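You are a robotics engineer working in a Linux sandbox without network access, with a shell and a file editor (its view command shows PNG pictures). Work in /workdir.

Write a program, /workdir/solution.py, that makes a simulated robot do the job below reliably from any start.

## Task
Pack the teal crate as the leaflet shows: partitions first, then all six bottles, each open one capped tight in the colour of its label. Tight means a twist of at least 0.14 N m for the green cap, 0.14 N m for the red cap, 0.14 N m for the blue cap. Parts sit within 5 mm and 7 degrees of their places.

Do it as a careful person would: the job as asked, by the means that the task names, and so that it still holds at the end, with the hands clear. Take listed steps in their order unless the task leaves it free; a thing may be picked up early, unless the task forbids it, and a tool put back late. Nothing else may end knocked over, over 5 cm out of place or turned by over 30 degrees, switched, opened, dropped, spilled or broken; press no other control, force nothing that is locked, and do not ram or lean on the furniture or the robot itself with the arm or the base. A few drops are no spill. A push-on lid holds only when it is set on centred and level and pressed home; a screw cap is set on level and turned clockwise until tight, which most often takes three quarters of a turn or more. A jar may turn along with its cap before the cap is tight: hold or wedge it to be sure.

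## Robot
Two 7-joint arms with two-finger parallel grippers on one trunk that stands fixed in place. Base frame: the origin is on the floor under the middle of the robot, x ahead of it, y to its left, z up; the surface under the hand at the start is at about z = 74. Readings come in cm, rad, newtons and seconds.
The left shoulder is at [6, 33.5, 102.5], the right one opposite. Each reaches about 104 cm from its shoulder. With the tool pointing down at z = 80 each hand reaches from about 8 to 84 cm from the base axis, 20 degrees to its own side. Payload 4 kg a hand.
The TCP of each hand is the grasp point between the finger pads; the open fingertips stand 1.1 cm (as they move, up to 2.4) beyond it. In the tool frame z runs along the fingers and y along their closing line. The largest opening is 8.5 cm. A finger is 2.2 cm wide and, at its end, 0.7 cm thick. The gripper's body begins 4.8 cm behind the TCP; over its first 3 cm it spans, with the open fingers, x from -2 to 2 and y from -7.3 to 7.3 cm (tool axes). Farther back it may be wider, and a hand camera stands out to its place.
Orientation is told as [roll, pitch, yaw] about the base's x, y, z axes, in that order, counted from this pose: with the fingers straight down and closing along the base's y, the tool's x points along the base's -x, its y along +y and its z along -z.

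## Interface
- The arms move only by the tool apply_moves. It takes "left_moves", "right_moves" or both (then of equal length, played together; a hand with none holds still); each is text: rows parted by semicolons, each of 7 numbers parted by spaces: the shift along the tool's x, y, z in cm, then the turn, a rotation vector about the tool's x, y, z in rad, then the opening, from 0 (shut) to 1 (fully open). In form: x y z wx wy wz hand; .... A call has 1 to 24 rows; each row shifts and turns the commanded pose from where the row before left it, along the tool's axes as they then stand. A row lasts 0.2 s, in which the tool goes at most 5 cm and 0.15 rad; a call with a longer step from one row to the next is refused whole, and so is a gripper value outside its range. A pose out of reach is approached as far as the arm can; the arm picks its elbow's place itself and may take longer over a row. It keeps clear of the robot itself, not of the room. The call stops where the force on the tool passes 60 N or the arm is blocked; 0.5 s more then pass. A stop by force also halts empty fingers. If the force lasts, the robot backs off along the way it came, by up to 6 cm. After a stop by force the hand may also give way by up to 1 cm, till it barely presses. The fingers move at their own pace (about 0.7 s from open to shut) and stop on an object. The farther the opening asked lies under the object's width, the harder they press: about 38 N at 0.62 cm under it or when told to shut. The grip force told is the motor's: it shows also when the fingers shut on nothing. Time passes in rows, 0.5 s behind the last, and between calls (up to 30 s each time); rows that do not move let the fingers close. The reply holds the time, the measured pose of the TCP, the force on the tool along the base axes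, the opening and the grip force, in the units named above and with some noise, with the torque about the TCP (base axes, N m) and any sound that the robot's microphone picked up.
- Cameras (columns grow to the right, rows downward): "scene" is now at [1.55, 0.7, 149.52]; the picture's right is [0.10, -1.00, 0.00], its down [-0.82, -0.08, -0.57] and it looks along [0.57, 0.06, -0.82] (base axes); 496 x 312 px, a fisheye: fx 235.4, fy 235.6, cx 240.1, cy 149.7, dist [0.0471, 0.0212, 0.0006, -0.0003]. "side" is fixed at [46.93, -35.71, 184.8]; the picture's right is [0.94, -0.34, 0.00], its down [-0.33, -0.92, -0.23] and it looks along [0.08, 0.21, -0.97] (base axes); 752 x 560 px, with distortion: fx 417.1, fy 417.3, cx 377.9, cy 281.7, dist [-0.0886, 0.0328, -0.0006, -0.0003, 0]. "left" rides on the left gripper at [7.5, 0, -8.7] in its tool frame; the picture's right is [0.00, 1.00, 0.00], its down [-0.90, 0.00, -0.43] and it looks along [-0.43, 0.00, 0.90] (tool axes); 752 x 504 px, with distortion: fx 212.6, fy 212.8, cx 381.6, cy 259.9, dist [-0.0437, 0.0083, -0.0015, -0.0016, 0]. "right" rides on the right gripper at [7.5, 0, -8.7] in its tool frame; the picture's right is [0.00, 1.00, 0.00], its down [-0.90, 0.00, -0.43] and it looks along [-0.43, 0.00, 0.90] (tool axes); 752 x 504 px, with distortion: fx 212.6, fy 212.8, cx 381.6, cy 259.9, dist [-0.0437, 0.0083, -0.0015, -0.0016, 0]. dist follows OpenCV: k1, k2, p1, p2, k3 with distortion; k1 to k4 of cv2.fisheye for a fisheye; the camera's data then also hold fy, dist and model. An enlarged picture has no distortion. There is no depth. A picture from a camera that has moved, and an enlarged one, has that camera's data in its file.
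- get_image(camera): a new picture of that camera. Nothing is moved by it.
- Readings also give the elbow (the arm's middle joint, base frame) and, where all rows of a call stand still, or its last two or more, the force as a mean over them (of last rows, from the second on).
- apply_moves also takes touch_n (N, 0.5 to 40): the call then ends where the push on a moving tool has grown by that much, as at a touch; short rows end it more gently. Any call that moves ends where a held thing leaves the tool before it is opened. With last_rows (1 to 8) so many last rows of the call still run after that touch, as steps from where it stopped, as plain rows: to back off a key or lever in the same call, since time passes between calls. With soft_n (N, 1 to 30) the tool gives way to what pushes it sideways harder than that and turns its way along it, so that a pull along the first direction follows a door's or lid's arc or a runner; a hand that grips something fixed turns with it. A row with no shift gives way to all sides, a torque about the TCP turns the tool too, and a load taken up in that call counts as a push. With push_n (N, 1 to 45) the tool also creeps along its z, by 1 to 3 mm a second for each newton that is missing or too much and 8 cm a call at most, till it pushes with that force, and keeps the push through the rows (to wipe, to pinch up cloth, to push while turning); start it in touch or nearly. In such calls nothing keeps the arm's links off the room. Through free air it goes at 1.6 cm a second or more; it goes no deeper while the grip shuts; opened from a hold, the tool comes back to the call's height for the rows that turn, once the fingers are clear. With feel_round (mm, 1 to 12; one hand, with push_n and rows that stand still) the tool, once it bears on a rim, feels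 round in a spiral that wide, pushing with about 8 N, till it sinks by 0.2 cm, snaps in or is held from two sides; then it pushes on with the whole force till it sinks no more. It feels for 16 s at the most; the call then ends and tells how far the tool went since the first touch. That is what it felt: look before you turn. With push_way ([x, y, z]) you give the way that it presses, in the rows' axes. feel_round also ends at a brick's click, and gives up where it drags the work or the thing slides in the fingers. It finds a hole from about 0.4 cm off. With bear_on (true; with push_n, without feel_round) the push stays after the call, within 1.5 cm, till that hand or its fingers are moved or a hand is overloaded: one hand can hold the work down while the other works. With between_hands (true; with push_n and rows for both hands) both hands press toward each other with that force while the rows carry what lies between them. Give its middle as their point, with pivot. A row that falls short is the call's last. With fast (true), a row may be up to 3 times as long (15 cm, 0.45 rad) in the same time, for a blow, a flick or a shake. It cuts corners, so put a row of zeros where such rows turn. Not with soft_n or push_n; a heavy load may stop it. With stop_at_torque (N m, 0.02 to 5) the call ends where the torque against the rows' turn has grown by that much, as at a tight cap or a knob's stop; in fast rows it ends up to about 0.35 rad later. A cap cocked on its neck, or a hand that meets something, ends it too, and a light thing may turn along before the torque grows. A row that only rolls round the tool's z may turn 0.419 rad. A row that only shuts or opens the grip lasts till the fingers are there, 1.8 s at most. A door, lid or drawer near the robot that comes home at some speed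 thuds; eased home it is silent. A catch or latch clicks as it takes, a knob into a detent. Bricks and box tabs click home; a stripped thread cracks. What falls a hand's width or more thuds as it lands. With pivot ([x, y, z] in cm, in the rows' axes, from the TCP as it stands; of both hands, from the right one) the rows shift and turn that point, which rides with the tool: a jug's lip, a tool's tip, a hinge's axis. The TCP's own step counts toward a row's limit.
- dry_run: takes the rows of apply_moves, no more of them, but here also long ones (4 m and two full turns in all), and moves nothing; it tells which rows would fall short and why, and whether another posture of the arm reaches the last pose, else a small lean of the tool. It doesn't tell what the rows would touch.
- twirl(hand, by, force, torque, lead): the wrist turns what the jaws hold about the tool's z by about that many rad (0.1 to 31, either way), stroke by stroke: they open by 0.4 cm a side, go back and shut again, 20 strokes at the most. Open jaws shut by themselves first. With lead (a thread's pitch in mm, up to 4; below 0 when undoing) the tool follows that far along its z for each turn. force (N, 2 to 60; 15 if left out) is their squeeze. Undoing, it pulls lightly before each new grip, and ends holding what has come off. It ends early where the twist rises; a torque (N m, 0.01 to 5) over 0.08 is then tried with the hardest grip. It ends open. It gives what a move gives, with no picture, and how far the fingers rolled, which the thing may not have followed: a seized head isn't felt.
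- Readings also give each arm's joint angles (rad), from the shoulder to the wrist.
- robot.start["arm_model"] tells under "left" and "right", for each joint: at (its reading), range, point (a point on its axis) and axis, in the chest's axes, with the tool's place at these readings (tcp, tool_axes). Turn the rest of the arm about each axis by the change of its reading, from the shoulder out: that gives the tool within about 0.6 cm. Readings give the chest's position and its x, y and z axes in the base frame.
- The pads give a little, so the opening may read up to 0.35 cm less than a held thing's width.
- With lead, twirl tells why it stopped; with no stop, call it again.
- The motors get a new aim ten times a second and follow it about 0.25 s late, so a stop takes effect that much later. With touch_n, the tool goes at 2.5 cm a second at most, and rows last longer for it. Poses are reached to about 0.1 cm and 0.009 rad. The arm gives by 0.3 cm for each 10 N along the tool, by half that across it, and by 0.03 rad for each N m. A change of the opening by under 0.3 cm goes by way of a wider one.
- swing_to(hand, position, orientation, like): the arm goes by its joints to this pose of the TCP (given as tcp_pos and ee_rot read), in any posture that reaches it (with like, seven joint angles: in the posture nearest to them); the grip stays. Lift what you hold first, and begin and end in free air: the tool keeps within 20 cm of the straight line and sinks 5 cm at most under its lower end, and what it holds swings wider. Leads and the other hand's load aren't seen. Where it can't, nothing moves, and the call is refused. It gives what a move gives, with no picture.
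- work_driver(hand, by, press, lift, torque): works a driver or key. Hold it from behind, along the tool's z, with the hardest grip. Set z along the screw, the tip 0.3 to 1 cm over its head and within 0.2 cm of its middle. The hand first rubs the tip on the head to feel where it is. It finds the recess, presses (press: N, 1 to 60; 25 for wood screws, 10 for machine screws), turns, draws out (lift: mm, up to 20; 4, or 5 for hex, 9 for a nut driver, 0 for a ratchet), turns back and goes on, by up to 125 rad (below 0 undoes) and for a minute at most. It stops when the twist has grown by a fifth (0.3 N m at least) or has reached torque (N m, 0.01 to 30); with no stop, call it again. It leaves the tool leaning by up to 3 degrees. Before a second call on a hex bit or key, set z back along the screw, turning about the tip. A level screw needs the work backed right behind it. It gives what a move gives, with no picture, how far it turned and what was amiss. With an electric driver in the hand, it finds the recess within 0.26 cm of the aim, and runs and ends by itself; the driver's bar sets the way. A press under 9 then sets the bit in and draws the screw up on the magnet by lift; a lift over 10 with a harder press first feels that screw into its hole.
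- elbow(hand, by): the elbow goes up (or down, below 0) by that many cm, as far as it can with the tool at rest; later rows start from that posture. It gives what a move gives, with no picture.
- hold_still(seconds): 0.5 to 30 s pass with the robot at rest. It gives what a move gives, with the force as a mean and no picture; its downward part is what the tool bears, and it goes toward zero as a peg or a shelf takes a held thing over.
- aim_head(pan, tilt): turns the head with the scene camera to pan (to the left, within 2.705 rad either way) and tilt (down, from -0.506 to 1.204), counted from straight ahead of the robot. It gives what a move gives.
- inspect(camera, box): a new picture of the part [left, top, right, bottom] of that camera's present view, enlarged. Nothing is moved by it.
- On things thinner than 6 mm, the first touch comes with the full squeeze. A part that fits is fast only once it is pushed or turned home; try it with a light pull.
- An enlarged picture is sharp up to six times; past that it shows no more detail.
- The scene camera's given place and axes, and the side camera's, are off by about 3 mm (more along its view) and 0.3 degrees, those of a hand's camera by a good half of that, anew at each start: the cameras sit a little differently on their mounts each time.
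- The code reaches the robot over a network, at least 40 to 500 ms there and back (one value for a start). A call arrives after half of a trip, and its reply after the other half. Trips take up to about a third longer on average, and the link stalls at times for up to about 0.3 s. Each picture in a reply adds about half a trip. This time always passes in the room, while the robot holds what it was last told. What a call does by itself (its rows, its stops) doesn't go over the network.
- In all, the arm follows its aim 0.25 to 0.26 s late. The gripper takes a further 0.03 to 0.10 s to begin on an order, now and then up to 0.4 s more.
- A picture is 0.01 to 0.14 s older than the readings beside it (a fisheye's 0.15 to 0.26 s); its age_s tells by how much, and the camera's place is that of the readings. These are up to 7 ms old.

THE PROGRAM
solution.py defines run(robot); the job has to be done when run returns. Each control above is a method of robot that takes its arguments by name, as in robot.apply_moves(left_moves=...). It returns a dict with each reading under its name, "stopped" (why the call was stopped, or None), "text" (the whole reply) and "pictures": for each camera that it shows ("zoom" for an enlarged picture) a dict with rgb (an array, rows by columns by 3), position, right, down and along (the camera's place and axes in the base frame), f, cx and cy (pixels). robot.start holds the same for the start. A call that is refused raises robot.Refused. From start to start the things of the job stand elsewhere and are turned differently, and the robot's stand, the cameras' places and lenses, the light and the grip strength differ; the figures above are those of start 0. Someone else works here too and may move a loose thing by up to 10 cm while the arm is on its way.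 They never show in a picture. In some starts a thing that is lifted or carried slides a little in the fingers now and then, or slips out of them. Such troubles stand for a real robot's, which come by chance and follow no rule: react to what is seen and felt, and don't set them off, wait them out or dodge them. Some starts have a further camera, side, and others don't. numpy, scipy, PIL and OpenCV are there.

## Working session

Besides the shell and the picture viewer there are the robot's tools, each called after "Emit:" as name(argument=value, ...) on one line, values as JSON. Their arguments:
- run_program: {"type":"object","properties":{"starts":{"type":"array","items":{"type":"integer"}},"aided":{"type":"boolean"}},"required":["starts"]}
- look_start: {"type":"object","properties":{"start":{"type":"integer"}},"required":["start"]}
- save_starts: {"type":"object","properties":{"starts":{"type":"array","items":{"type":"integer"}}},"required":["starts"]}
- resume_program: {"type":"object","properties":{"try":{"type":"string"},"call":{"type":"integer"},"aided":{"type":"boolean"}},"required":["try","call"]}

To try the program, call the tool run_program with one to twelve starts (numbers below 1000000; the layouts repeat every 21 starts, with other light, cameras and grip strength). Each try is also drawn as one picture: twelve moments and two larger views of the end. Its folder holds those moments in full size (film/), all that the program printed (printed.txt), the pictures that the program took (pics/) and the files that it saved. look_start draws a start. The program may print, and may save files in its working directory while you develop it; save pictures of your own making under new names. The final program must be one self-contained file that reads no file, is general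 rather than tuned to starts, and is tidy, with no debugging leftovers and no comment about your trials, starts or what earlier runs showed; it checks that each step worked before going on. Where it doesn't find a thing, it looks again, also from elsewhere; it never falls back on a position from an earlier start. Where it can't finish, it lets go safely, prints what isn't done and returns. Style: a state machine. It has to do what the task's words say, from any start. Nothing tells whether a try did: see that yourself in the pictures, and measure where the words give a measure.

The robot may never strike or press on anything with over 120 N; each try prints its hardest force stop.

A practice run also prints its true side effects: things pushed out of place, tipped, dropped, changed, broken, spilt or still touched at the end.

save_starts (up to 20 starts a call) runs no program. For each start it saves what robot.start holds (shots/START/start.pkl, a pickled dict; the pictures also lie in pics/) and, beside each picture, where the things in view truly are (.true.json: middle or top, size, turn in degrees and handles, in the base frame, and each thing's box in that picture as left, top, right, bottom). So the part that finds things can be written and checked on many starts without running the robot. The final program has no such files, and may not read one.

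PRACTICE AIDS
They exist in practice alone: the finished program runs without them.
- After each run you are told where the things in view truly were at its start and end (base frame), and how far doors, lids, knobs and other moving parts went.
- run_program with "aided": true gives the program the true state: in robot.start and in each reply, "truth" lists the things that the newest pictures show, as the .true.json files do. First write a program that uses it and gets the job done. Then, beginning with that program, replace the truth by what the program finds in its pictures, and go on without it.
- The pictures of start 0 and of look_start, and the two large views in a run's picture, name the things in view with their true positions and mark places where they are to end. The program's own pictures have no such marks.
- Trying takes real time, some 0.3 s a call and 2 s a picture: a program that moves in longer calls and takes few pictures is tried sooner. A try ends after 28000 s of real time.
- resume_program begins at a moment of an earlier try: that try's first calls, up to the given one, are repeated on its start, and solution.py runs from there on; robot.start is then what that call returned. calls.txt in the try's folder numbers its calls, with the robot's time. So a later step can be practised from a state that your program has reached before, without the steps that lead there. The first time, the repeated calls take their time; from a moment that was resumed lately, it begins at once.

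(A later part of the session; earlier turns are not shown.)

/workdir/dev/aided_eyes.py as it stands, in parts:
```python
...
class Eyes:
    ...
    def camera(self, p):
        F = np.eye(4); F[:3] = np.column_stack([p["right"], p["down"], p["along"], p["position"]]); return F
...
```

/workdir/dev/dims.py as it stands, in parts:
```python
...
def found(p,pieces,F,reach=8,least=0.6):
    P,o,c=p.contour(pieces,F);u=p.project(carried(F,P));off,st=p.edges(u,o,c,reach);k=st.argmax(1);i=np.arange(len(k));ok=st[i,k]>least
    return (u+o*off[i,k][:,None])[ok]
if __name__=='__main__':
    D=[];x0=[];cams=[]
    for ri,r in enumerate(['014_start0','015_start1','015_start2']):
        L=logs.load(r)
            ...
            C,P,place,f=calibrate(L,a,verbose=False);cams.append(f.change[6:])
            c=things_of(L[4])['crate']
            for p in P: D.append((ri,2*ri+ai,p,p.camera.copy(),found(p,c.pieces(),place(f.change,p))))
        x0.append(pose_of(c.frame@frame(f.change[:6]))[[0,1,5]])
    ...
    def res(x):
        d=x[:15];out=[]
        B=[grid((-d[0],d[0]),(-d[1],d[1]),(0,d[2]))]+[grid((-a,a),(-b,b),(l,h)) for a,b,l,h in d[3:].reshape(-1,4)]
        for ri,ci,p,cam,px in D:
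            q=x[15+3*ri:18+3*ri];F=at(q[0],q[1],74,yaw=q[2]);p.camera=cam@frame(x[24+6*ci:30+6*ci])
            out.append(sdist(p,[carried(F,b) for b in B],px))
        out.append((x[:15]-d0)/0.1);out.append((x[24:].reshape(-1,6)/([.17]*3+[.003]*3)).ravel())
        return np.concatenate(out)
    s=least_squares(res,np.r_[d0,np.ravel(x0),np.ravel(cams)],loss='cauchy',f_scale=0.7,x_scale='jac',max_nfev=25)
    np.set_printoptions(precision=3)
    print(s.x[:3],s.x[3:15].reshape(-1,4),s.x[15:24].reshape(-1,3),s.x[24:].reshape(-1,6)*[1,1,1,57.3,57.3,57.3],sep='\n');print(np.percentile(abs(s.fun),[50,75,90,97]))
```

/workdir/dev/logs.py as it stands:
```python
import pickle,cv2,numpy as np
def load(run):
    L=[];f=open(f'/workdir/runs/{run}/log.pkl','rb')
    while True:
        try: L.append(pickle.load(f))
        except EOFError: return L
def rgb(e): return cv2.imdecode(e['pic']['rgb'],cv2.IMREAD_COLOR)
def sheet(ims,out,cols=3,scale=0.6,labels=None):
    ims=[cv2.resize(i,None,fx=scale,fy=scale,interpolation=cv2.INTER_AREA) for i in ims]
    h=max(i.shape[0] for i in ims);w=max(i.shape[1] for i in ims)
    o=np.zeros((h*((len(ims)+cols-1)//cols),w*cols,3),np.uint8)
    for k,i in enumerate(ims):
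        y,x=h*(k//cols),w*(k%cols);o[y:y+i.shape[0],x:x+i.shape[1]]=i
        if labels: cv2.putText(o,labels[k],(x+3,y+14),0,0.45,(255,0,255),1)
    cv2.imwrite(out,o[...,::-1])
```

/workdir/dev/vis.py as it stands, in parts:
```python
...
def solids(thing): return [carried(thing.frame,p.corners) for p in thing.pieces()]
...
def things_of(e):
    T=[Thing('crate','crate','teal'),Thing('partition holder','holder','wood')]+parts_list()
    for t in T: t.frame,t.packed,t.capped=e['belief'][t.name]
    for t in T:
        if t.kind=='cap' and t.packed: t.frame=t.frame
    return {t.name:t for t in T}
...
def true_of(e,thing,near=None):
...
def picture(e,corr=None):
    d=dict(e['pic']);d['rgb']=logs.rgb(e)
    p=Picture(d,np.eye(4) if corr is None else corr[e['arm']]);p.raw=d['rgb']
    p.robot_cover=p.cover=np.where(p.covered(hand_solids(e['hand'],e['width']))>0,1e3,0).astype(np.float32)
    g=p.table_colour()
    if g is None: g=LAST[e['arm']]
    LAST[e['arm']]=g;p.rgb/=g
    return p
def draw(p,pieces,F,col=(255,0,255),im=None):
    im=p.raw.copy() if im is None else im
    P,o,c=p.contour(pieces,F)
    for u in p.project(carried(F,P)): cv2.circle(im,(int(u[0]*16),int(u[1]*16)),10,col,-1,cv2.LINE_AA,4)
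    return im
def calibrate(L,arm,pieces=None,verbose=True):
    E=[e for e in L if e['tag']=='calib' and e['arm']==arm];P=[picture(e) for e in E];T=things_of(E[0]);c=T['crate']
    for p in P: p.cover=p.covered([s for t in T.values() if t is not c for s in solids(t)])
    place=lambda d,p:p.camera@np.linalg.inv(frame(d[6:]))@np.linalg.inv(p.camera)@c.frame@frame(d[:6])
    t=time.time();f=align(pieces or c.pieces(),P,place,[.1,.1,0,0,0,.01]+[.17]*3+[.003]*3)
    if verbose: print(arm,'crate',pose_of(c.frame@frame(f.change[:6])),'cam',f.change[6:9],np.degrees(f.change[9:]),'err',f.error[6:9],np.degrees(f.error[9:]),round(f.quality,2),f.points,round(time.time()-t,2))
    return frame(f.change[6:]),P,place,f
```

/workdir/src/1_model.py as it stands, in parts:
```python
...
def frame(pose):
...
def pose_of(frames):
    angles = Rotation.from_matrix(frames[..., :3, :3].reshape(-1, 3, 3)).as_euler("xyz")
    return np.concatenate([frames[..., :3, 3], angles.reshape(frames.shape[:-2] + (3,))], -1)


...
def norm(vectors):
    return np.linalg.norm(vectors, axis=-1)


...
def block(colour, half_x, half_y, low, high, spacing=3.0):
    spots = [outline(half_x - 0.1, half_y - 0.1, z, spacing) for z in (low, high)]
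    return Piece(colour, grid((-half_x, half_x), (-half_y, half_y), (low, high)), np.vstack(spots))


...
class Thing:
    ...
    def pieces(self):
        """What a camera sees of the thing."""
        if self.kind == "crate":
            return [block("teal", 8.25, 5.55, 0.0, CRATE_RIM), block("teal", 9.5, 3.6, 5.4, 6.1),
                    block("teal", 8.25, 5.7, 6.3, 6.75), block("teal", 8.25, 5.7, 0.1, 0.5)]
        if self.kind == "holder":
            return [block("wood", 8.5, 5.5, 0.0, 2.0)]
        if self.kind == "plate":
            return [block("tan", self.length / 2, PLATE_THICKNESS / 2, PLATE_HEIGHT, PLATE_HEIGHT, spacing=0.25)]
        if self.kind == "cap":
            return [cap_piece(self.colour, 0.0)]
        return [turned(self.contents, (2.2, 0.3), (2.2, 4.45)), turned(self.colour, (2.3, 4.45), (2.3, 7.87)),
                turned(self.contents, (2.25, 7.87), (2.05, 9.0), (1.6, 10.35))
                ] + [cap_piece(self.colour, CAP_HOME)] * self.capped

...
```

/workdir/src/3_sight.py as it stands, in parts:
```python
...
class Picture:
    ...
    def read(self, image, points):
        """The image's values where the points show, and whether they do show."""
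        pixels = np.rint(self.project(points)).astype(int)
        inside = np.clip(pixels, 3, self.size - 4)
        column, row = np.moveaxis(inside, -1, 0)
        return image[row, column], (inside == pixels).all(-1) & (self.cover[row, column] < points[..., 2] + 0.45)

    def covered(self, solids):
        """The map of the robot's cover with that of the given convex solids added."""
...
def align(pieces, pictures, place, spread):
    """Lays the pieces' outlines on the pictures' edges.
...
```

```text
{'position': array([  1.94,  -0.  , 149.97]), 'right': array([-0., -1.,  0.]), 'down': array([-0.78,  0.  , -0.62]), 'along': array([ 0.62, -0.  , -0.78]), 'f': 235.4, 'cx': 240.1, 'cy': 149.7, 'fy': 235.6, 'dist': array([ 0.05,  0.02,  0.  , -0.  ]), 'model': 'fisheye', 'age_s': 0.187}
(496, 496, 3) 296.4
(496, 496, 3) 531.3
(496, 496, 3) 547.6
['stopped', 'text', 'time_s', 'left_tcp_pos', 'left_ee_rot', 'left_ft_force', 'left_torque', 'left_grip_width', 'left_gripper_force', 'left_joint angles', 'left_elbow', 'right_tcp_pos', 'right_ee_rot', 'right_ft_force', 'right_torque', 'right_grip_width', 'right_gripper_force', 'right_joint angles', 'right_elbow', 'chest position', 'chest axes', 'head pan, tilt', 'truth', 'pictures'] []
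{'position': array([  1.94,  -0.  , 149.97]), 'right': array([-0., -1.,  0.]), 'down': array([-0.78,  0.  , -0.62]), 'along': array([ 0.62, -0.  , -0.78]), 'f': 235.4, 'cx': 240.1, 'cy': 149.7, 'fy': 235.6, 'dist': array([ 0.05,  0.02,  0.  , -0.  ]), 'model': 'fisheye', 'age_s': 0.187}
(496, 496, 3) 296.4
the right hand did not get through: out of reach
['stopped', 'text', 'time_s', 'left_tcp_pos', 'left_ee_rot', 'left_ft_force', 'left_torque', 'left_grip_width', 'left_gripper_force', 'left_joint angles', 'left_elbow', 'right_tcp_pos', 'right_ee_rot', 'right_ft_force', 'right_torque', 'right_grip_width', 'right_gripper_force', 'right_joint angles', 'right_elbow', 'chest position', 'chest axes', 'head pan, tilt', 'truth', 'pictures'] []
{'position': array([  1.94,  -0.  , 149.97]), 'right': array([-0., -1.,  0.]), 'down': array([-0.78,  0.  , -0.62]), 'along': array([ 0.62, -0.  , -0.78]), 'f': 235.4, 'cx': 240.1, 'cy': 149.7, 'fy': 235.6, 'dist': array([ 0.05,  0.02,  0.  , -0.  ]), 'model': 'fisheye', 'age_s': 0.2}
(496, 496, 3) 296.4

start 27: the program ran to its end; ended at 225 s after 95 calls; force stops 0; side effects: none; picture: runs/017_start27/film.png
truly, at the start (base frame, cm): refill crate middle [57.3, -8.5, 77.4], turned 18.0 degrees; long partition middle [72.9, 20.7, 77.6], turned -91.0 degrees; short partition middle [65.3, 22.9, 77.6], turned -91.0 degrees; short partition middle [69.1, 18.8, 77.6], turned -91.0 degrees; ketchup bottle middle [58.0, 15.5, 81.2], turned -94.0 degrees; fish sauce bottle middle [53.8, 6.0, 81.2], turned -81.0 degrees; chilli sauce bottle middle [60.6, 34.2, 81.2], turned -25.0 degrees; vinegar bottle middle [69.4, -49.7, 81.0], turned -75.0 degrees; soy sauce bottle middle [64.9, -23.4, 81.0], turned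 -10.0 degrees; cooking oil bottle middle [77.8, -27.6, 81.0], turned -179.0 degrees; green cap middle [52.3, -40.9, 74.8], turned -42.0 degrees; red cap middle [67.1, -38.9, 74.8], turned 170.0 degrees; blue cap middle [57.2, -22.4, 74.8], turned 150.0 degrees; partition holder middle [69.1, 20.8, 75.0], turned -91.0 degrees; leaflet middle [87.2, 5.6, 87.3], turned -89.0 degrees
truly, at the end (base frame, cm): refill crate middle [57.3, -8.5, 77.4], turned 18.0 degrees; long partition middle [72.9, 20.7, 77.6], turned -91.0 degrees; short partition middle [65.3, 22.9, 77.6], turned -91.0 degrees; short partition middle [69.1, 18.8, 77.6], turned -91.0 degrees; ketchup bottle middle [58.0, 15.5, 81.2], turned -94.0 degrees; fish sauce bottle middle [53.8, 6.0, 81.2], turned -81.0 degrees; chilli sauce bottle middle [60.6, 34.2, 81.2], turned -25.0 degrees; vinegar bottle middle [69.4, -49.7, 81.0], turned -75.0 degrees; soy sauce bottle middle [64.9, -23.4, 81.0], turned -10.0 degrees; cooking oil bottle middle [77.8, -27.6, 81.0], turned -179.0 degrees; green cap middle [52.3, -40.9, 74.8], turned -42.0 degrees; red cap middle [67.1, -38.9, 74.8], turned 170.0 degrees; blue cap middle [57.2, -22.4, 74.8], turned 150.0 degrees
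['stopped', 'text', 'time_s', 'left_tcp_pos', 'left_ee_rot', 'left_ft_force', 'left_torque', 'left_grip_width', 'left_gripper_force', 'left_joint angles', 'left_elbow', 'right_tcp_pos', 'right_ee_rot', 'right_ft_force', 'right_torque', 'right_grip_width', 'right_gripper_force', 'right_joint angles', 'right_elbow', 'chest position', 'chest axes', 'head pan, tilt', 'truth', 'pictures'] []
{'position': array([  1.95,   0.01, 149.98]), 'right': array([ 0., -1.,  0.]), 'down': array([-0.78, -0.  , -0.62]), 'along': array([ 0.62,  0.  , -0.78]), 'f': 235.4, 'cx': 240.1, 'cy': 149.7, 'fy': 235.6, 'dist': array([ 0.05,  0.02,  0.  , -0.  ]), 'model': 'fisheye', 'age_s': 0.211}
(496, 496, 3) 296.4
(496, 496, 3) 531.3
(496, 496, 3) 544.8
['stopped', 'text', 'time_s', 'left_tcp_pos', 'left_ee_rot', 'left_ft_force', 'left_torque', 'left_grip_width', 'left_gripper_force', 'left_joint angles', 'left_elbow', 'right_tcp_pos', 'right_ee_rot', 'right_ft_force', 'right_torque', 'right_grip_width', 'right_gripper_force', 'right_joint angles', 'right_elbow', 'chest position', 'chest axes', 'head pan, tilt', 'truth', 'pictures'] []
{'position': array([  1.95,   0.01, 149.98]), 'right': array([ 0., -1.,  0.]), 'down': array([-0.78, -0.  , -0.62]), 'along': array([ 0.62,  0.  , -0.78]), 'f': 235.4, 'cx': 240.1, 'cy': 149.7, 'fy': 235.6, 'dist': array([ 0.05,  0.02,  0.  , -0.  ]), 'model': 'fisheye', 'age_s': 0.223}
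(496, 496, 3) 296.4
the right hand did not get through: out of reach
the right hand did not get through: out of reach
['stopped', 'text', 'time_s', 'left_tcp_pos', 'left_ee_rot', 'left_ft_force', 'left_torque', 'left_grip_width', 'left_gripper_force', 'left_joint angles', 'left_elbow', 'right_tcp_pos', 'right_ee_rot', 'right_ft_force', 'right_torque', 'right_grip_width', 'right_gripper_force', 'right_joint angles', 'right_elbow', 'chest position', 'chest axes', 'head pan, tilt', 'truth', 'pictures'] []
{'position': array([  1.95,   0.01, 149.98]), 'right': array([ 0., -1.,  0.]), 'down': array([-0.78, -0.  , -0.62]), 'along': array([ 0.62,  0.  , -0.78]), 'f': 235.4, 'cx': 240.1, 'cy': 149.7, 'fy': 235.6, 'dist': array([ 0.05,  0.02,  0.  , -0.  ]), 'model': 'fisheye', 'age_s': 0.227}
(496, 496, 3) 296.4

start 28: the program crashed; ended at 44 s after 10 calls; force stops 0; side effects: none; picture: runs/017_start28/film.png
truly, at the start (base frame, cm): refill crate middle [55.3, 3.1, 77.4], turned -167.0 degrees; long partition middle [80.6, 29.7, 77.6], turned -87.0 degrees; short partition middle [72.9, 31.3, 77.6], turned -87.0 degrees; short partition middle [76.9, 27.5, 77.6], turned -87.0 degrees; ketchup bottle middle [60.0, 24.9, 81.2], turned -141.0 degrees; fish sauce bottle middle [64.9, -15.2, 81.2], turned -52.0 degrees; chilli sauce bottle middle [50.6, 34.8, 81.2], turned 65.0 degrees; vinegar bottle middle [64.3, -27.6, 81.0], turned 176.0 degrees; soy sauce bottle middle [78.2, -27.7, 81.0], turned 134.0 degrees; cooking oil bottle middle [75.0, -17.7, 81.0], turned 78.0 degrees; green cap middle [54.0, -15.7, 74.8], turned 15.0 degrees; red cap middle [47.7, -28.3, 74.8], turned 92.0 degrees; blue cap middle [72.9, -43.7, 74.8], turned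 169.0 degrees
truly, at the end (base frame, cm): refill crate middle [55.3, 3.1, 77.4], turned -167.0 degrees; long partition middle [80.6, 29.7, 77.6], turned -87.0 degrees; short partition middle [72.9, 31.3, 77.6], turned -87.0 degrees; short partition middle [76.9, 27.5, 77.6], turned -87.0 degrees; ketchup bottle middle [60.0, 24.9, 81.2], turned -141.0 degrees; fish sauce bottle middle [64.9, -15.2, 81.2], turned -52.0 degrees; chilli sauce bottle middle [50.6, 34.8, 81.2], turned 65.0 degrees; vinegar bottle middle [64.3, -27.6, 81.0], turned 176.0 degrees; soy sauce bottle middle [78.2, -27.7, 81.0], turned 134.0 degrees; cooking oil bottle middle [75.0, -17.7, 81.0], turned 78.0 degrees; green cap middle [54.0, -15.7, 74.8], turned 15.0 degrees; red cap middle [47.7, -28.3, 74.8], turned 92.0 degrees; blue cap middle [72.9, -43.7, 74.8], turned 169.0 degrees
Traceback (most recent call last):
  File "solution.py", line 1115, in run
    pk.survey()
    ~~~~~~~~~^^
  File "solution.py", line 804, in survey
    self.eyes.search(pictures)
    ~~~~~~~~~~~~~~~~^^^^^^^^^^
  File "solution.py", line 492, in search
    self.set(thing, shorts.pop(0) if "short" in thing.name else self.match(thing, np.zeros(3)))
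                                                                ~~~~~~~~~~^^^^^^^^^^^^^^^^^^^^
  File "solution.py", line 482, in match
    return min(c, key=lambda t: norm(np.subtract(t["centre"], near)))
ValueError: min() iterable argument is empty

start 29: the program ran to its end; ended at 227 s after 94 calls; force stops 0; side effects: none; picture: runs/017_start29/film.png
truly, at the start (base frame, cm): refill crate middle [69.2, 3.3, 77.4], turned 92.0 degrees; long partition middle [78.2, 30.6, 77.6], turned -121.0 degrees; short partition middle [72.7, 36.3, 77.6], turned -121.0 degrees; short partition middle [73.9, 30.9, 77.6], turned -121.0 degrees; ketchup bottle middle [62.9, 17.9, 81.2], turned -173.0 degrees; fish sauce bottle middle [49.5, 12.0, 81.2], turned 34.0 degrees; chilli sauce bottle middle [52.0, 34.8, 81.2], turned 21.0 degrees; vinegar bottle middle [62.7, -39.1, 81.0], turned -1.0 degrees; soy sauce bottle middle [57.5, -19.5, 81.0], turned 76.0 degrees; cooking oil bottle middle [74.6, -20.5, 81.0], turned 8.0 degrees; green cap middle [64.3, -25.5, 74.8], turned 132.0 degrees; red cap middle [55.7, -28.2, 74.8], turned 84.0 degrees; blue cap middle [51.8, 3.6, 74.8], turned 105.0 degrees; partition holder middle [75.0, 32.6, 75.0], turned -121.0 degrees
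truly, at the end (base frame, cm): refill crate middle [69.2, 3.3, 77.4], turned 92.0 degrees; long partition middle [78.2, 30.6, 77.6], turned -121.0 degrees; short partition middle [72.7, 36.3, 77.6], turned -121.0 degrees; short partition middle [73.9, 30.9, 77.6], turned -121.0 degrees; ketchup bottle middle [62.9, 17.9, 81.2], turned -173.0 degrees; fish sauce bottle middle [49.5, 12.0, 81.2], turned 34.0 degrees; chilli sauce bottle middle [52.0, 34.8, 81.2], turned 21.0 degrees; vinegar bottle middle [62.7, -39.1, 81.0], turned -1.0 degrees; soy sauce bottle middle [57.5, -19.5, 81.0], turned 76.0 degrees; cooking oil bottle middle [74.6, -20.5, 81.0], turned 8.0 degrees; green cap middle [64.3, -25.5, 74.8], turned 132.0 degrees; red cap middle [55.7, -28.2, 74.8], turned 84.0 degrees; blue cap middle [51.8, 3.6, 74.8], turned 105.0 degrees
['stopped', 'text', 'time_s', 'left_tcp_pos', 'left_ee_rot', 'left_ft_force', 'left_torque', 'left_grip_width', 'left_gripper_force', 'left_joint angles', 'left_elbow', 'right_tcp_pos', 'right_ee_rot', 'right_ft_force', 'right_torque', 'right_grip_width', 'right_gripper_force', 'right_joint angles', 'right_elbow', 'chest position', 'chest axes', 'head pan, tilt', 'truth', 'pictures'] []
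{'position': array([  1.94,  -0.02, 149.96]), 'right': array([-0., -1.,  0.]), 'down': array([-0.79,  0.  , -0.62]), 'along': array([ 0.62, -0.  , -0.79]), 'f': 235.4, 'cx': 240.1, 'cy': 149.7, 'fy': 235.6, 'dist': array([ 0.05,  0.02,  0.  , -0.  ]), 'model': 'fisheye', 'age_s': 0.241}
(496, 496, 3) 296.4
(496, 496, 3) 529.0
(496, 496, 3) 547.6
the left hand did not get through: out of reach
['stopped', 'text', 'time_s', 'left_tcp_pos', 'left_ee_rot', 'left_ft_force', 'left_torque', 'left_grip_width', 'left_gripper_force', 'left_joint angles', 'left_elbow', 'right_tcp_pos', 'right_ee_rot', 'right_ft_force', 'right_torque', 'right_grip_width', 'right_gripper_force', 'right_joint angles', 'right_elbow', 'chest position', 'chest axes', 'head pan, tilt', 'truth', 'pictures'] []
{'position': array([  1.94,  -0.02, 149.96]), 'right': array([-0., -1.,  0.]), 'down': array([-0.79,  0.  , -0.62]), 'along': array([ 0.62, -0.  , -0.79]), 'f': 235.4, 'cx': 240.1, 'cy': 149.7, 'fy': 235.6, 'dist': array([ 0.05,  0.02,  0.  , -0.  ]), 'model': 'fisheye', 'age_s': 0.251}
(496, 496, 3) 296.4
skip crate 4.8 0.0
the right hand did not get through: out of reach
['stopped', 'text', 'time_s', 'left_tcp_pos', 'left_ee_rot', 'left_ft_force', 'left_torque', 'left_grip_width', 'left_gripper_force', 'left_joint angles', 'left_elbow', 'right_tcp_pos', 'right_ee_rot', 'right_ft_force', 'right_torque', 'right_grip_width', 'right_gripper_force', 'right_joint angles', 'right_elbow', 'chest position', 'chest axes', 'head pan, tilt', 'truth', 'pictures'] []
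{'position': array([  1.94,  -0.02, 149.96]), 'right': array([-0., -1.,  0.]), 'down': array([-0.79,  0.  , -0.62]), 'along': array([ 0.62, -0.  , -0.79]), 'f': 235.4, 'cx': 240.1, 'cy': 149.7, 'fy': 235.6, 'dist': array([ 0.05,  0.02,  0.  , -0.  ]), 'model': 'fisheye', 'age_s': 0.232}
(496, 496, 3) 296.4

start 30: the program ran to its end; ended at 257 s after 92 calls; force stops 0; side effects: none; picture: runs/017_start30/film.png
truly, at the start (base frame, cm): refill crate middle [56.2, -22.0, 77.4], turned -83.0 degrees; long partition middle [69.1, 19.1, 77.6], turned -110.0 degrees; short partition middle [62.6, 23.6, 77.6], turned -110.0 degrees; short partition middle [64.8, 18.5, 77.6], turned -110.0 degrees; ketchup bottle middle [43.8, 6.4, 81.2], turned -41.0 degrees; fish sauce bottle middle [43.5, 18.7, 81.2], turned -90.0 degrees; chilli sauce bottle middle [53.0, 15.4, 81.2], turned 103.0 degrees; vinegar bottle middle [73.4, -45.5, 81.0], turned -5.0 degrees; soy sauce bottle middle [68.7, -24.0, 81.0], turned -30.0 degrees; cooking oil bottle middle [74.0, -16.5, 81.0], turned -103.0 degrees; green cap middle [67.4, -39.7, 74.8], turned 82.0 degrees; red cap middle [58.5, -48.3, 74.8], turned -166.0 degrees; blue cap middle [45.6, -4.2, 74.8], turned -8.0 degrees; partition holder middle [65.5, 20.4, 75.0], turned -110.0 degrees
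truly, at the end (base frame, cm): refill crate middle [56.2, -22.0, 77.4], turned -83.0 degrees; long partition middle [69.1, 19.1, 77.6], turned -110.0 degrees; short partition middle [62.6, 23.6, 77.6], turned -110.0 degrees; short partition middle [64.8, 18.5, 77.6], turned -110.0 degrees; ketchup bottle middle [43.8, 6.4, 81.2], turned -41.0 degrees; fish sauce bottle middle [43.5, 18.7, 81.2], turned -90.0 degrees; chilli sauce bottle middle [53.0, 15.4, 81.2], turned 103.0 degrees; vinegar bottle middle [73.4, -45.5, 81.0], turned -5.0 degrees; soy sauce bottle middle [68.7, -24.0, 81.0], turned -30.0 degrees; cooking oil bottle middle [74.0, -16.5, 81.0], turned -103.0 degrees; green cap middle [67.4, -39.7, 74.8], turned 82.0 degrees; red cap middle [58.5, -48.3, 74.8], turned -166.0 degrees; blue cap middle [45.6, -4.2, 74.8], turned -8.0 degrees
['stopped', 'text', 'time_s', 'left_tcp_pos', 'left_ee_rot', 'left_ft_force', 'left_torque', 'left_grip_width', 'left_gripper_force', 'left_joint angles', 'left_elbow', 'right_tcp_pos', 'right_ee_rot', 'right_ft_force', 'right_torque', 'right_grip_width', 'right_gripper_force', 'right_joint angles', 'right_elbow', 'chest position', 'chest axes', 'head pan, tilt', 'truth', 'pictures'] []
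{'position': array([  1.95,   0.  , 149.99]), 'right': array([ 0., -1.,  0.]), 'down': array([-0.78, -0.  , -0.62]), 'along': array([ 0.62,  0.  , -0.78]), 'f': 235.4, 'cx': 240.1, 'cy': 149.7, 'fy': 235.6, 'dist': array([ 0.05,  0.02,  0.  , -0.  ]), 'model': 'fisheye', 'age_s': 0.166}
(496, 496, 3) 296.4
(496, 496, 3) 531.9
(496, 496, 3) 545.4
skip crate 4.8 0.0
['stopped', 'text', 'time_s', 'left_tcp_pos', 'left_ee_rot', 'left_ft_force', 'left_torque', 'left_grip_width', 'left_gripper_force', 'left_joint angles', 'left_elbow', 'right_tcp_pos', 'right_ee_rot', 'right_ft_force', 'right_torque', 'right_grip_width', 'right_gripper_force', 'right_joint angles', 'right_elbow', 'chest position', 'chest axes', 'head pan, tilt', 'truth', 'pictures'] []
{'position': array([  1.95,   0.  , 149.99]), 'right': array([ 0., -1.,  0.]), 'down': array([-0.78, -0.  , -0.62]), 'along': array([ 0.62,  0.  , -0.78]), 'f': 235.4, 'cx': 240.1, 'cy': 149.7, 'fy': 235.6, 'dist': array([ 0.05,  0.02,  0.  , -0.  ]), 'model': 'fisheye', 'age_s': 0.168}
(496, 496, 3) 296.4
the right hand did not get through: out of reach
the right hand did not get through: out of reach
the right hand did not get through: out of reach
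['stopped', 'text', 'time_s', 'left_tcp_pos', 'left_ee_rot', 'left_ft_force', 'left_torque', 'left_grip_width', 'left_gripper_force', 'left_joint angles', 'left_elbow', 'right_tcp_pos', 'right_ee_rot', 'right_ft_force', 'right_torque', 'right_grip_width', 'right_gripper_force', 'right_joint angles', 'right_elbow', 'chest position', 'chest axes', 'head pan, tilt', 'truth', 'pictures'] []
{'position': array([  1.95,   0.  , 149.99]), 'right': array([ 0., -1.,  0.]), 'down': array([-0.78, -0.  , -0.62]), 'along': array([ 0.62,  0.  , -0.78]), 'f': 235.4, 'cx': 240.1, 'cy': 149.7, 'fy': 235.6, 'dist': array([ 0.05,  0.02,  0.  , -0.  ]), 'model': 'fisheye', 'age_s': 0.177}
(496, 496, 3) 296.4

start 31: the program ran to its end; ended at 220 s after 94 calls; force stops 0; side effects: none; picture: runs/017_start31/film.png
truly, at the start (base frame, cm): refill crate middle [62.9, 4.1, 77.4], turned 99.0 degrees; long partition middle [72.7, 34.5, 77.6], turned -102.0 degrees; short partition middle [65.7, 38.0, 77.6], turned -102.0 degrees; short partition middle [68.6, 33.3, 77.6], turned -102.0 degrees; ketchup bottle middle [54.3, 48.6, 81.2], turned 123.0 degrees; fish sauce bottle middle [47.3, 24.9, 81.2], turned -160.0 degrees; chilli sauce bottle middle [48.9, 36.6, 81.2], turned -176.0 degrees; vinegar bottle middle [45.7, -15.2, 81.0], turned 117.0 degrees; soy sauce bottle middle [48.6, -1.3, 81.0], turned 47.0 degrees; cooking oil bottle middle [70.3, -16.8, 81.0], turned -129.0 degrees; green cap middle [57.0, -34.7, 74.8], turned -103.0 degrees; red cap middle [55.9, -14.7, 74.8], turned 86.0 degrees; blue cap middle [66.9, -9.9, 74.8], turned -76.0 degrees; partition holder middle [69.0, 35.3, 75.0], turned -102.0 degrees
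truly, at the end (base frame, cm): refill crate middle [62.9, 4.1, 77.4], turned 99.0 degrees; long partition middle [72.7, 34.5, 77.6], turned -102.0 degrees; short partition middle [65.7, 38.0, 77.6], turned -102.0 degrees; short partition middle [68.6, 33.3, 77.6], turned -102.0 degrees; ketchup bottle middle [54.3, 48.6, 81.2], turned 123.0 degrees; fish sauce bottle middle [47.3, 24.9, 81.2], turned -160.0 degrees; chilli sauce bottle middle [48.9, 36.6, 81.2], turned -176.0 degrees; vinegar bottle middle [45.7, -15.2, 81.0], turned 117.0 degrees; soy sauce bottle middle [48.6, -1.3, 81.0], turned 47.0 degrees; cooking oil bottle middle [70.3, -16.8, 81.0], turned -129.0 degrees; green cap middle [57.0, -34.7, 74.8], turned -103.0 degrees; red cap middle [55.9, -14.7, 74.8], turned 86.0 degrees; blue cap middle [66.9, -9.9, 74.8], turned -76.0 degrees
['stopped', 'text', 'time_s', 'left_tcp_pos', 'left_ee_rot', 'left_ft_force', 'left_torque', 'left_grip_width', 'left_gripper_force', 'left_joint angles', 'left_elbow', 'right_tcp_pos', 'right_ee_rot', 'right_ft_force', 'right_torque', 'right_grip_width', 'right_gripper_force', 'right_joint angles', 'right_elbow', 'chest position', 'chest axes', 'head pan, tilt', 'truth', 'pictures'] []
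{'position': array([  1.95,  -0.01, 149.98]), 'right': array([-0., -1.,  0.]), 'down': array([-0.78,  0.  , -0.62]), 'along': array([ 0.62, -0.  , -0.78]), 'f': 235.4, 'cx': 240.1, 'cy': 149.7, 'fy': 235.6, 'dist': array([ 0.05,  0.02,  0.  , -0.  ]), 'model': 'fisheye', 'age_s': 0.231}
(496, 496, 3) 296.4
(496, 496, 3) 529.0
(496, 496, 3) 547.6
['stopped', 'text', 'time_s', 'left_tcp_pos', 'left_ee_rot', 'left_ft_force', 'left_torque', 'left_grip_width', 'left_gripper_force', 'left_joint angles', 'left_elbow', 'right_tcp_pos', 'right_ee_rot', 'right_ft_force', 'right_torque', 'right_grip_width', 'right_gripper_force', 'right_joint angles', 'right_elbow', 'chest position', 'chest axes', 'head pan, tilt', 'truth', 'pictures'] []
{'position': array([  1.95,  -0.01, 149.98]), 'right': array([-0., -1.,  0.]), 'down': array([-0.78,  0.  , -0.62]), 'along': array([ 0.62, -0.  , -0.78]), 'f': 235.4, 'cx': 240.1, 'cy': 149.7, 'fy': 235.6, 'dist': array([ 0.05,  0.02,  0.  , -0.  ]), 'model': 'fisheye', 'age_s': 0.233}
(496, 496, 3) 296.4
the right hand did not get through: out of reach
the right hand did not get through: out of reach
['stopped', 'text', 'time_s', 'left_tcp_pos', 'left_ee_rot', 'left_ft_force', 'left_torque', 'left_grip_width', 'left_gripper_force', 'left_joint angles', 'left_elbow', 'right_tcp_pos', 'right_ee_rot', 'right_ft_force', 'right_torque', 'right_grip_width', 'right_gripper_force', 'right_joint angles', 'right_elbow', 'chest position', 'chest axes', 'head pan, tilt', 'truth', 'pictures'] []
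{'position': array([  1.95,  -0.01, 149.98]), 'right': array([-0., -1.,  0.]), 'down': array([-0.78,  0.  , -0.62]), 'along': array([ 0.62, -0.  , -0.78]), 'f': 235.4, 'cx': 240.1, 'cy': 149.7, 'fy': 235.6, 'dist': array([ 0.05,  0.02,  0.  , -0.  ]), 'model': 'fisheye', 'age_s': 0.239}
(496, 496, 3) 296.4
```

```bash
cd /workdir && sed -i 's/\[block("teal", 8.25, 5.55, 0.0, CRATE_RIM), block("teal", 9.5, 3.6, 5.4, 6.1),/[block("teal", 8.22, 5.5, 0.0, 6.6), block("teal", 9.5, 3.6, 6.1, 6.4),/; s/block("teal", 8.25, 5.7, 6.3, 6.75), block("teal", 8.25, 5.7, 0.1, 0.5)\]/block("teal", 8.2, 5.69, 6.2, 6.55), block("teal", 8.22, 5.69, 0.05, 0.55)]/' src/1_model.py && python - <<'EOF'
s=open('/workdir/dev/dims.py').read()
s=s.replace("['014_start0','015_start1','015_start2']","RUNS").replace("if __name__=='__main__':","RUNS=['017_start22','017_start26','017_start27','017_start29']\nif __name__=='__main__':\n    n=15+3*len(RUNS)")
s=s.replace("c=things_of(L[4])['crate']","c=things_of(L[8])['crate']").replace("x[24+6*ci:30+6*ci]","x[n+6*ci:n+6+6*ci]").replace("x[24:]","x[n:]").replace("x[15:24]","x[15:n]")
s=s.replace("found(p,c.pieces(),place(f.change,p))","found(p,c.pieces(),place(f.change,p))[::2]").replace("(x[:15]-d0)/0.1","(x[:15]-d0)/0.3").replace("max_nfev=25","max_nfev=15")
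open('/workdir/dev/dims.py','w').write(s)
EOF
time python dev/dims.py; grep -n "" runs/017_start21/calls.txt | sed -n 18,50p | cut -c1-220
```

```text
[8.175 5.436 6.694]
[[9.455 3.559 6.179 6.583]
 [8.159 5.675 6.13  6.654]
 [8.159 5.678 0.246 0.804]]
[[55.684  3.518 -3.009]
 [60.591  1.842  0.578]
 [57.351 -8.52   0.31 ]
 [69.25   3.282  1.6  ]]
[[-0.087 -0.124  0.23   0.004  0.07  -0.128]
 [-0.258  0.032 -0.275 -0.155 -0.036 -0.037]
 [ 0.07   0.104 -0.217 -0.067 -0.027 -0.101]
 [-0.081 -0.141  0.003 -0.153  0.273  0.025]
 [ 0.099  0.18   0.139  0.14  -0.024  0.022]
 [ 0.142  0.093  0.444 -0.104 -0.007  0.006]
 [-0.057  0.059 -0.27  -0.085  0.053 -0.161]
 [ 0.071  0.088 -0.013 -0.03   0.153  0.127]]
[0.263 0.547 0.959 1.543]
18:18 59.9 s apply_moves
19:19 60.0 s inspect
20:20 62.3 s apply_moves
21:21 62.3 s inspect
22:22 64.5 s apply_moves
23:23 64.5 s inspect
24:24 66.9 s apply_moves
25:25 66.9 s inspect
26:26 69.0 s apply_moves
27:27 69.2 s inspect
28:28 71.2 s apply_moves
29:29 71.3 s inspect
30:30 76.8 s apply_moves
31:31 78.4 s apply_moves
32:32 78.5 s inspect
33:33 80.7 s apply_moves
34:34 83.2 s apply_moves
35:35 83.3 s inspect
36:36 88.8 s apply_moves
37:37 88.8 s inspect
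38:38 94.3 s apply_moves
39:39 95.7 s apply_moves
40:40 95.8 s inspect
41:41 101.3 s apply_moves
42:42 101.4 s inspect
43:43 106.9 s apply_moves
44:44 107.7 s apply_moves
45:45 107.7 s inspect
46:46 109.5 s apply_moves
47:47 111.2 s apply_moves
48:48 111.3 s inspect
49:49 113.2 s apply_moves
50:50 114.3 s aim_head
real	0m52.677s
user	0m50.474s
sys	0m1.100s
```

```bash
cd /workdir && python - <<'EOF'
s=open('src/1_model.py').read()
a=s.index('            return [block("teal", 8.22');b=s.index('        if self.kind == "holder":\n            return [block')
s=s[:a]+'''            return [block("teal", 8.18, 5.44, 0.0, 6.7), block("teal", 9.46, 3.56, 6.18, 6.58),
                    block("teal", 8.16, 5.68, 6.13, 6.66), block("teal", 8.16, 5.68, 0.25, 0.8)]
'''+s[b:]
open('src/1_model.py','w').write(s)
EOF
cat > dev/v2.py <<'EOF'
from vis import *
import pickle
RUNS=['014_start0','015_start0','015_start1','015_start2']+[f'017_start{s}' for s in (21,22,23,24,25,26,27,29,30,31)]
if __name__=='__main__':
  CAL={}
  for r in RUNS:
    L=logs.load(r);print(r);CAL[r]={}
    for a in('left','right'): CAL[r][a]=calibrate(L,a)[0]
  pickle.dump(CAL,open('tmp/cal.pkl','wb'))
EOF
python dev/v2.py
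```

```text
014_start0
left crate [55.82 -2.98 74.    0.    0.    2.45] cam [-0.05  0.1   0.17] [-0.08  0.15  0.01] err [0.04 0.04 0.01] [0.07 0.09 0.12] 0.95 1021 0.22
right crate [55.87 -3.05 74.    0.    0.    2.45] cam [ 0.04 -0.03  0.06] [-0.02 -0.04 -0.08] err [0.04 0.04 0.01] [0.08 0.08 0.12] 0.94 1105 0.34
015_start0
left crate [55.81 -2.98 74.    0.    0.    2.46] cam [-0.02  0.11  0.17] [-0.06  0.13 -0.07] err [0.04 0.04 0.01] [0.07 0.09 0.12] 0.94 1015 0.11
right crate [55.86 -3.05 74.    0.    0.    2.45] cam [ 0.02 -0.05  0.04] [-0.09 -0.05 -0.03] err [0.04 0.04 0.01] [0.07 0.08 0.12] 0.93 1112 0.14
015_start1
left crate [55.73  3.55 74.    0.    0.   -3.01] cam [ 0.21  0.18 -0.21] [ 0.06  0.02 -0.07] err [0.03 0.03 0.01] [0.05 0.07 0.11] 0.93 1106 0.24
right crate [55.7   3.55 74.    0.    0.   -3.01] cam [ 0.01  0.1  -0.05] [-0.01 -0.19  0.08] err [0.04 0.03 0.01] [0.07 0.08 0.12] 0.94 1061 0.18
015_start2
left crate [67.85 -1.98 74.    0.    0.    2.96] cam [ 0.13  0.06 -0.12] [-0.1   0.11  0.11] err [0.04 0.03 0.01] [0.06 0.07 0.07] 0.94 1063 0.22
right crate [67.91 -1.98 74.    0.    0.    2.96] cam [-0.02 -0.15 -0.14] [-0.07  0.02  0.17] err [0.04 0.03 0.01] [0.07 0.08 0.08] 0.9 1081 0.19
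017_start21
left crate [55.73 -3.07 74.    0.    0.    2.45] cam [ 0.08 -0.07 -0.11] [ 0.14 -0.16 -0.06] err [0.02 0.03 0.01] [0.05 0.03 0.03] 0.9 1863 0.4
right crate [55.8  -3.07 74.    0.    0.    2.45] cam [ 0.01 -0.01  0.08] [ 0.01 -0.07  0.01] err [0.03 0.03 0.01] [0.06 0.05 0.05] 0.94 1854 0.26
017_start22
left crate [55.7   3.52 74.    0.    0.   -3.01] cam [-0.1  -0.14  0.21] [-0.02  0.08 -0.05] err [0.02 0.03 0.01] [0.06 0.05 0.05] 0.93 1879 0.55
right crate [55.66  3.52 74.    0.    0.   -3.01] cam [-0.25  0.06 -0.29] [-0.11 -0.06  0.01] err [0.02 0.03 0.01] [0.06 0.04 0.04] 0.92 1847 0.3
017_start23
left crate [67.79 -1.95 74.    0.    0.    2.96] cam [-0.14  0.08  0.13] [-0.01 -0.17  0.1 ] err [0.01 0.02 0.01] [0.05 0.02 0.03] 0.89 1868 0.23
right crate [67.86 -1.95 74.    0.    0.    2.96] cam [ 0.14  0.01 -0.33] [ 0.01 -0.15 -0.08] err [0.02 0.02 0.01] [0.05 0.03 0.03] 0.91 1905 0.23
017_start24
left crate [ 67.5  -11.52  74.     0.     0.    -2.94] cam [0.1  0.1  0.08] [-0.18  0.09  0.13] err [0.04 0.04 0.02] [0.08 0.11 0.11] 0.94 832 0.1
right crate [ 67.45 -11.56  74.     0.     0.    -2.94] cam [0.37 0.07 0.21] [ 0.04 -0.25  0.27] err [0.02 0.03 0.01] [0.06 0.03 0.03] 0.8 1853 0.24
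017_start25
left crate [59.75 -2.63 74.    0.    0.    1.6 ] cam [-0.   -0.08 -0.14] [-0.18 -0.03 -0.12] err [0.02 0.02 0.01] [0.05 0.04 0.04] 0.91 1905 0.25
right crate [59.76 -2.57 74.    0.    0.    1.6 ] cam [ 0.01 -0.07  0.37] [-0.08  0.05 -0.14] err [0.02 0.03 0.01] [0.06 0.04 0.04] 0.91 1856 0.67
017_start26
left crate [60.6   1.84 74.    0.    0.    0.58] cam [ 0.04  0.12 -0.24] [-0.06  0.    0.04] err [0.02 0.03 0.01] [0.06 0.04 0.04] 0.91 1845 0.27
right crate [60.58  1.83 74.    0.    0.    0.58] cam [-0.09 -0.15 -0.03] [-0.19  0.29  0.  ] err [0.02 0.03 0.01] [0.05 0.03 0.03] 0.88 1864 0.27
017_start27
left crate [57.39 -8.51 74.    0.    0.    0.31] cam [0.09 0.14 0.14] [ 0.06 -0.03  0.13] err [0.02 0.03 0.01] [0.05 0.04 0.04] 0.91 1867 0.23
right crate [57.32 -8.52 74.    0.    0.    0.31] cam [0.13 0.1  0.4 ] [-0.12 -0.02  0.08] err [0.02 0.03 0.01] [0.06 0.04 0.04] 0.94 1871 0.35
017_start29
left crate [69.25  3.3  74.    0.    0.    1.6 ] cam [-0.04  0.05 -0.29] [-0.11  0.01 -0.14] err [0.02 0.02 0.01] [0.05 0.04 0.03] 0.93 1855 0.32
right crate [69.25  3.25 74.    0.    0.    1.6 ] cam [ 0.08  0.09 -0.04] [-0.04  0.16  0.08] err [0.02 0.03 0.01] [0.06 0.04 0.05] 0.89 1578 0.39
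017_start30
left crate [ 56.12 -22.03  74.     0.     0.    -1.46] cam [0.02 0.03 0.16] [ 0.   -0.02  0.2 ] err [0.02 0.02 0.01] [0.05 0.05 0.04] 0.88 1629 0.48
right crate [ 56.1  -21.96  74.     0.     0.    -1.45] cam [ 0.09 -0.01  0.15] [ 0.07  0.1  -0.14] err [0.03 0.03 0.01] [0.06 0.06 0.07] 0.91 1880 0.34
017_start31
left crate [62.79  4.12 74.    0.    0.    1.72] cam [ 0.06 -0.   -0.28] [-0.   -0.11  0.04] err [0.02 0.02 0.01] [0.05 0.04 0.04] 0.86 1950 0.33
right crate [62.82  4.17 74.    0.    0.    1.72] cam [-0.01 -0.02 -0.08] [-0.15 -0.11 -0.17] err [0.02 0.03 0.01] [0.05 0.04 0.03] 0.86 1839 0.34
```

```bash
cd /workdir && cat > dev/v3.py <<'EOF'
from vis import *
import pickle,collections
from v2 import RUNS
CAL=pickle.load(open('tmp/cal.pkl','rb'))
rng=np.random.default_rng(1)
def scene(e,r,thing_name):
    T=things_of(e);th=T[thing_name];p=picture(e,CAL[r]);S=[]
    for t in T.values():
        if t is th or t.frame is None or (t.kind=='cap' and t.packed): continue
        S+=solids(t)
    return T,th,p,S
if __name__=='__main__':
  R=collections.defaultdict(list);ims=[];labs=[]
  for r in RUNS:
    L=logs.load(r);held=None
    for i,e in enumerate(L):
        if e['tag']=='gripped': held=(e['name'],e['hold'],e['arm'])
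        if e['tag'] in('check','trouble'): held=None
        if e['tag'] not in('locate','close') : continue
        T,th,p,S=scene(e,r,e['name'])
        if held:
            h=T[held[0]];h.frame=frame(e['hand'])@np.linalg.inv(held[1]);T,th,p,_=T,th,p,None
            S=[s for t in T.values() if t is not th and not(t.kind=='cap' and t.packed) for s in solids(t)]
        p.cover=p.covered(S);F=true_of(e,th)
        if abs(F[2,3]-74)>1: continue
        if th.kind=='plate': d=np.r_[rng.normal(0,.25),0,0,0,0,0];sp=[.4,.1,0,0,0,.01]
        elif th.kind in('crate','holder'): d=rng.normal(0,1,6)*[.3,.3,0,0,0,.03];sp=[.5,.5,0,0,0,.05]
        else: d=rng.normal(0,1,6)*[.3,.3,0,0,0,0]*(0.4 if th.packed else 1);sp=np.array([.5,.5,0,0,0,0])*(0.4 if th.packed else 1)
        F0=F@frame(d);t=time.time();f=align(th.pieces(),[p],lambda c,p:F0@frame(c),sp);G=F0@frame(f.change)
        v=F[:3,3]-p.camera[:3,3];v[2]=0;v/=norm(v);err=G[:3,3]-F[:3,3]
        if th.kind=='plate': v=F[:3,0]*np.sign(F[:3,0]@v)
        key=(th.kind if th.kind!='bottle' else th.name)+(' packed' if th.packed else '')+' '+e['tag']
        row=[err@v,np.cross(v,err)[2],np.degrees(pose_of(np.linalg.inv(F)@G)[5]),f.quality,f.points,f.error[:2].max(),time.time()-t];R[key].append(row)
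        if norm(err)>float(sys.argv[1]) or f.quality<0.2:
            ims.append(draw(p,th.pieces(),G));labs.append(f'{r} {i} {th.name} {np.round(row[:4],2)}')
  for k in sorted(R):
    v=np.array(R[k]);print(k.ljust(34),len(v),'mean',v[:,:3].mean(0),'sd',v[:,:3].std(0),'max',abs(v[:,:2]).max().round(2),'q',np.percentile(v[:,3],[0,50]),'n',v[:,4].min(),'err',v[:,5].max().round(2),'t',v[:,6].mean().round(2))
  print(len(ims));print('\n'.join(labs))
  if ims: logs.sheet(ims[:12],'tmp/a.png',3,0.66,labs[:12])
EOF
python dev/v3.py 0.22
```

```text
cap close                          50 mean [0.03 0.02 0.  ] sd [0.06 0.05 0.  ] max 0.19 q [0.41 0.71] n 52.0 err 0.02 t 0.01
cap locate                         13 mean [-0.03  0.04  0.  ] sd [0.06 0.09 0.  ] max 0.32 q [0.   0.79] n 0.0 err 0.5 t 0.01
chilli sauce bottle close          20 mean [0.01 0.01 0.  ] sd [0.05 0.06 0.  ] max 0.13 q [0.37 0.44] n 117.0 err 0.01 t 0.03
chilli sauce bottle locate         4 mean [0.04 0.04 0.  ] sd [0.04 0.03 0.  ] max 0.09 q [0.36 0.45] n 113.0 err 0.02 t 0.03
cooking oil bottle close           14 mean [-0.02  0.    0.  ] sd [0.05 0.04 0.  ] max 0.1 q [0.26 0.34] n 127.0 err 0.02 t 0.02
cooking oil bottle locate          4 mean [0.04 0.01 0.  ] sd [0.03 0.03 0.  ] max 0.07 q [0.25 0.33] n 99.0 err 0.02 t 0.02
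cooking oil bottle packed locate   3 mean [0.02 0.05 0.  ] sd [0.09 0.03 0.  ] max 0.14 q [0.27 0.47] n 109.0 err 0.03 t 0.02
crate locate                       42 mean [-0.01  0.01 -0.14] sd [0.08 0.06 0.19] max 0.21 q [0.73 0.93] n 122.0 err 0.02 t 0.03
fish sauce bottle close            20 mean [-0.01  0.01  0.  ] sd [0.05 0.07 0.  ] max 0.16 q [0.26 0.47] n 101.0 err 0.02 t 0.02
fish sauce bottle locate           9 mean [-0.03  0.08  0.  ] sd [0.05 0.04 0.  ] max 0.12 q [0.31 0.47] n 114.0 err 0.02 t 0.03
holder close                       15 mean [ 0.03 -0.01 -0.08] sd [0.09 0.08 0.22] max 0.28 q [0.46 0.61] n 142.0 err 0.02 t 0.02
ketchup bottle close               19 mean [-0.01  0.01  0.  ] sd [0.06 0.05 0.  ] max 0.18 q [0.18 0.25] n 101.0 err 0.02 t 0.03
ketchup bottle locate              14 mean [0.03 0.02 0.  ] sd [0.24 0.08 0.  ] max 0.87 q [0.13 0.21] n 116.0 err 0.03 t 0.02
plate locate                       24 mean [-0.03 -0.01 -0.07] sd [0.17 0.06 0.17] max 0.53 q [0.64 0.9 ] n 111.0 err 0.34 t 0.02
soy sauce bottle close             18 mean [-0.02  0.01  0.  ] sd [0.06 0.04 0.  ] max 0.12 q [0.21 0.29] n 95.0 err 0.02 t 0.03
soy sauce bottle locate            4 mean [-0.01  0.01  0.  ] sd [0.04 0.01 0.  ] max 0.05 q [0.28 0.3 ] n 109.0 err 0.02 t 0.02
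soy sauce bottle packed locate     4 mean [-0.04  0.02  0.  ] sd [0.07 0.04 0.  ] max 0.11 q [0.16 0.31] n 98.0 err 0.03 t 0.02
vinegar bottle close               17 mean [0.01 0.01 0.  ] sd [0.06 0.06 0.  ] max 0.14 q [0.28 0.32] n 95.0 err 0.02 t 0.02
vinegar bottle locate              4 mean [-0.01  0.05  0.  ] sd [0.04 0.03 0.  ] max 0.08 q [0.41 0.42] n 105.0 err 0.02 t 0.02
vinegar bottle packed locate       4 mean [-0.03  0.02  0.  ] sd [0.05 0.05 0.  ] max 0.1 q [0.33 0.43] n 103.0 err 0.02 t 0.02
10
014_start0 40 ketchup bottle [-0.1  -0.09  0.    0.2 ]
015_start0 22 first short partition [-0.29  0.04 -0.04  0.93]
015_start1 21 first short partition [0.53 0.02 0.1  0.87]
015_start1 40 ketchup bottle [0.87 0.13 0.   0.13]
015_start1 94 soy sauce bottle [-0.1   0.07  0.    0.16]
015_start2 13 long partition [-0.28  0.11 -0.39  0.87]
015_start2 104 soy sauce bottle [-0.11  0.03  0.    0.16]
015_start2 111 blue cap [0.15 0.32 0.   0.  ]
017_start24 12 ketchup bottle [-0.02  0.01  0.    0.18]
017_start29 14 partition holder [ 0.28 -0.11  0.02  0.58]
```

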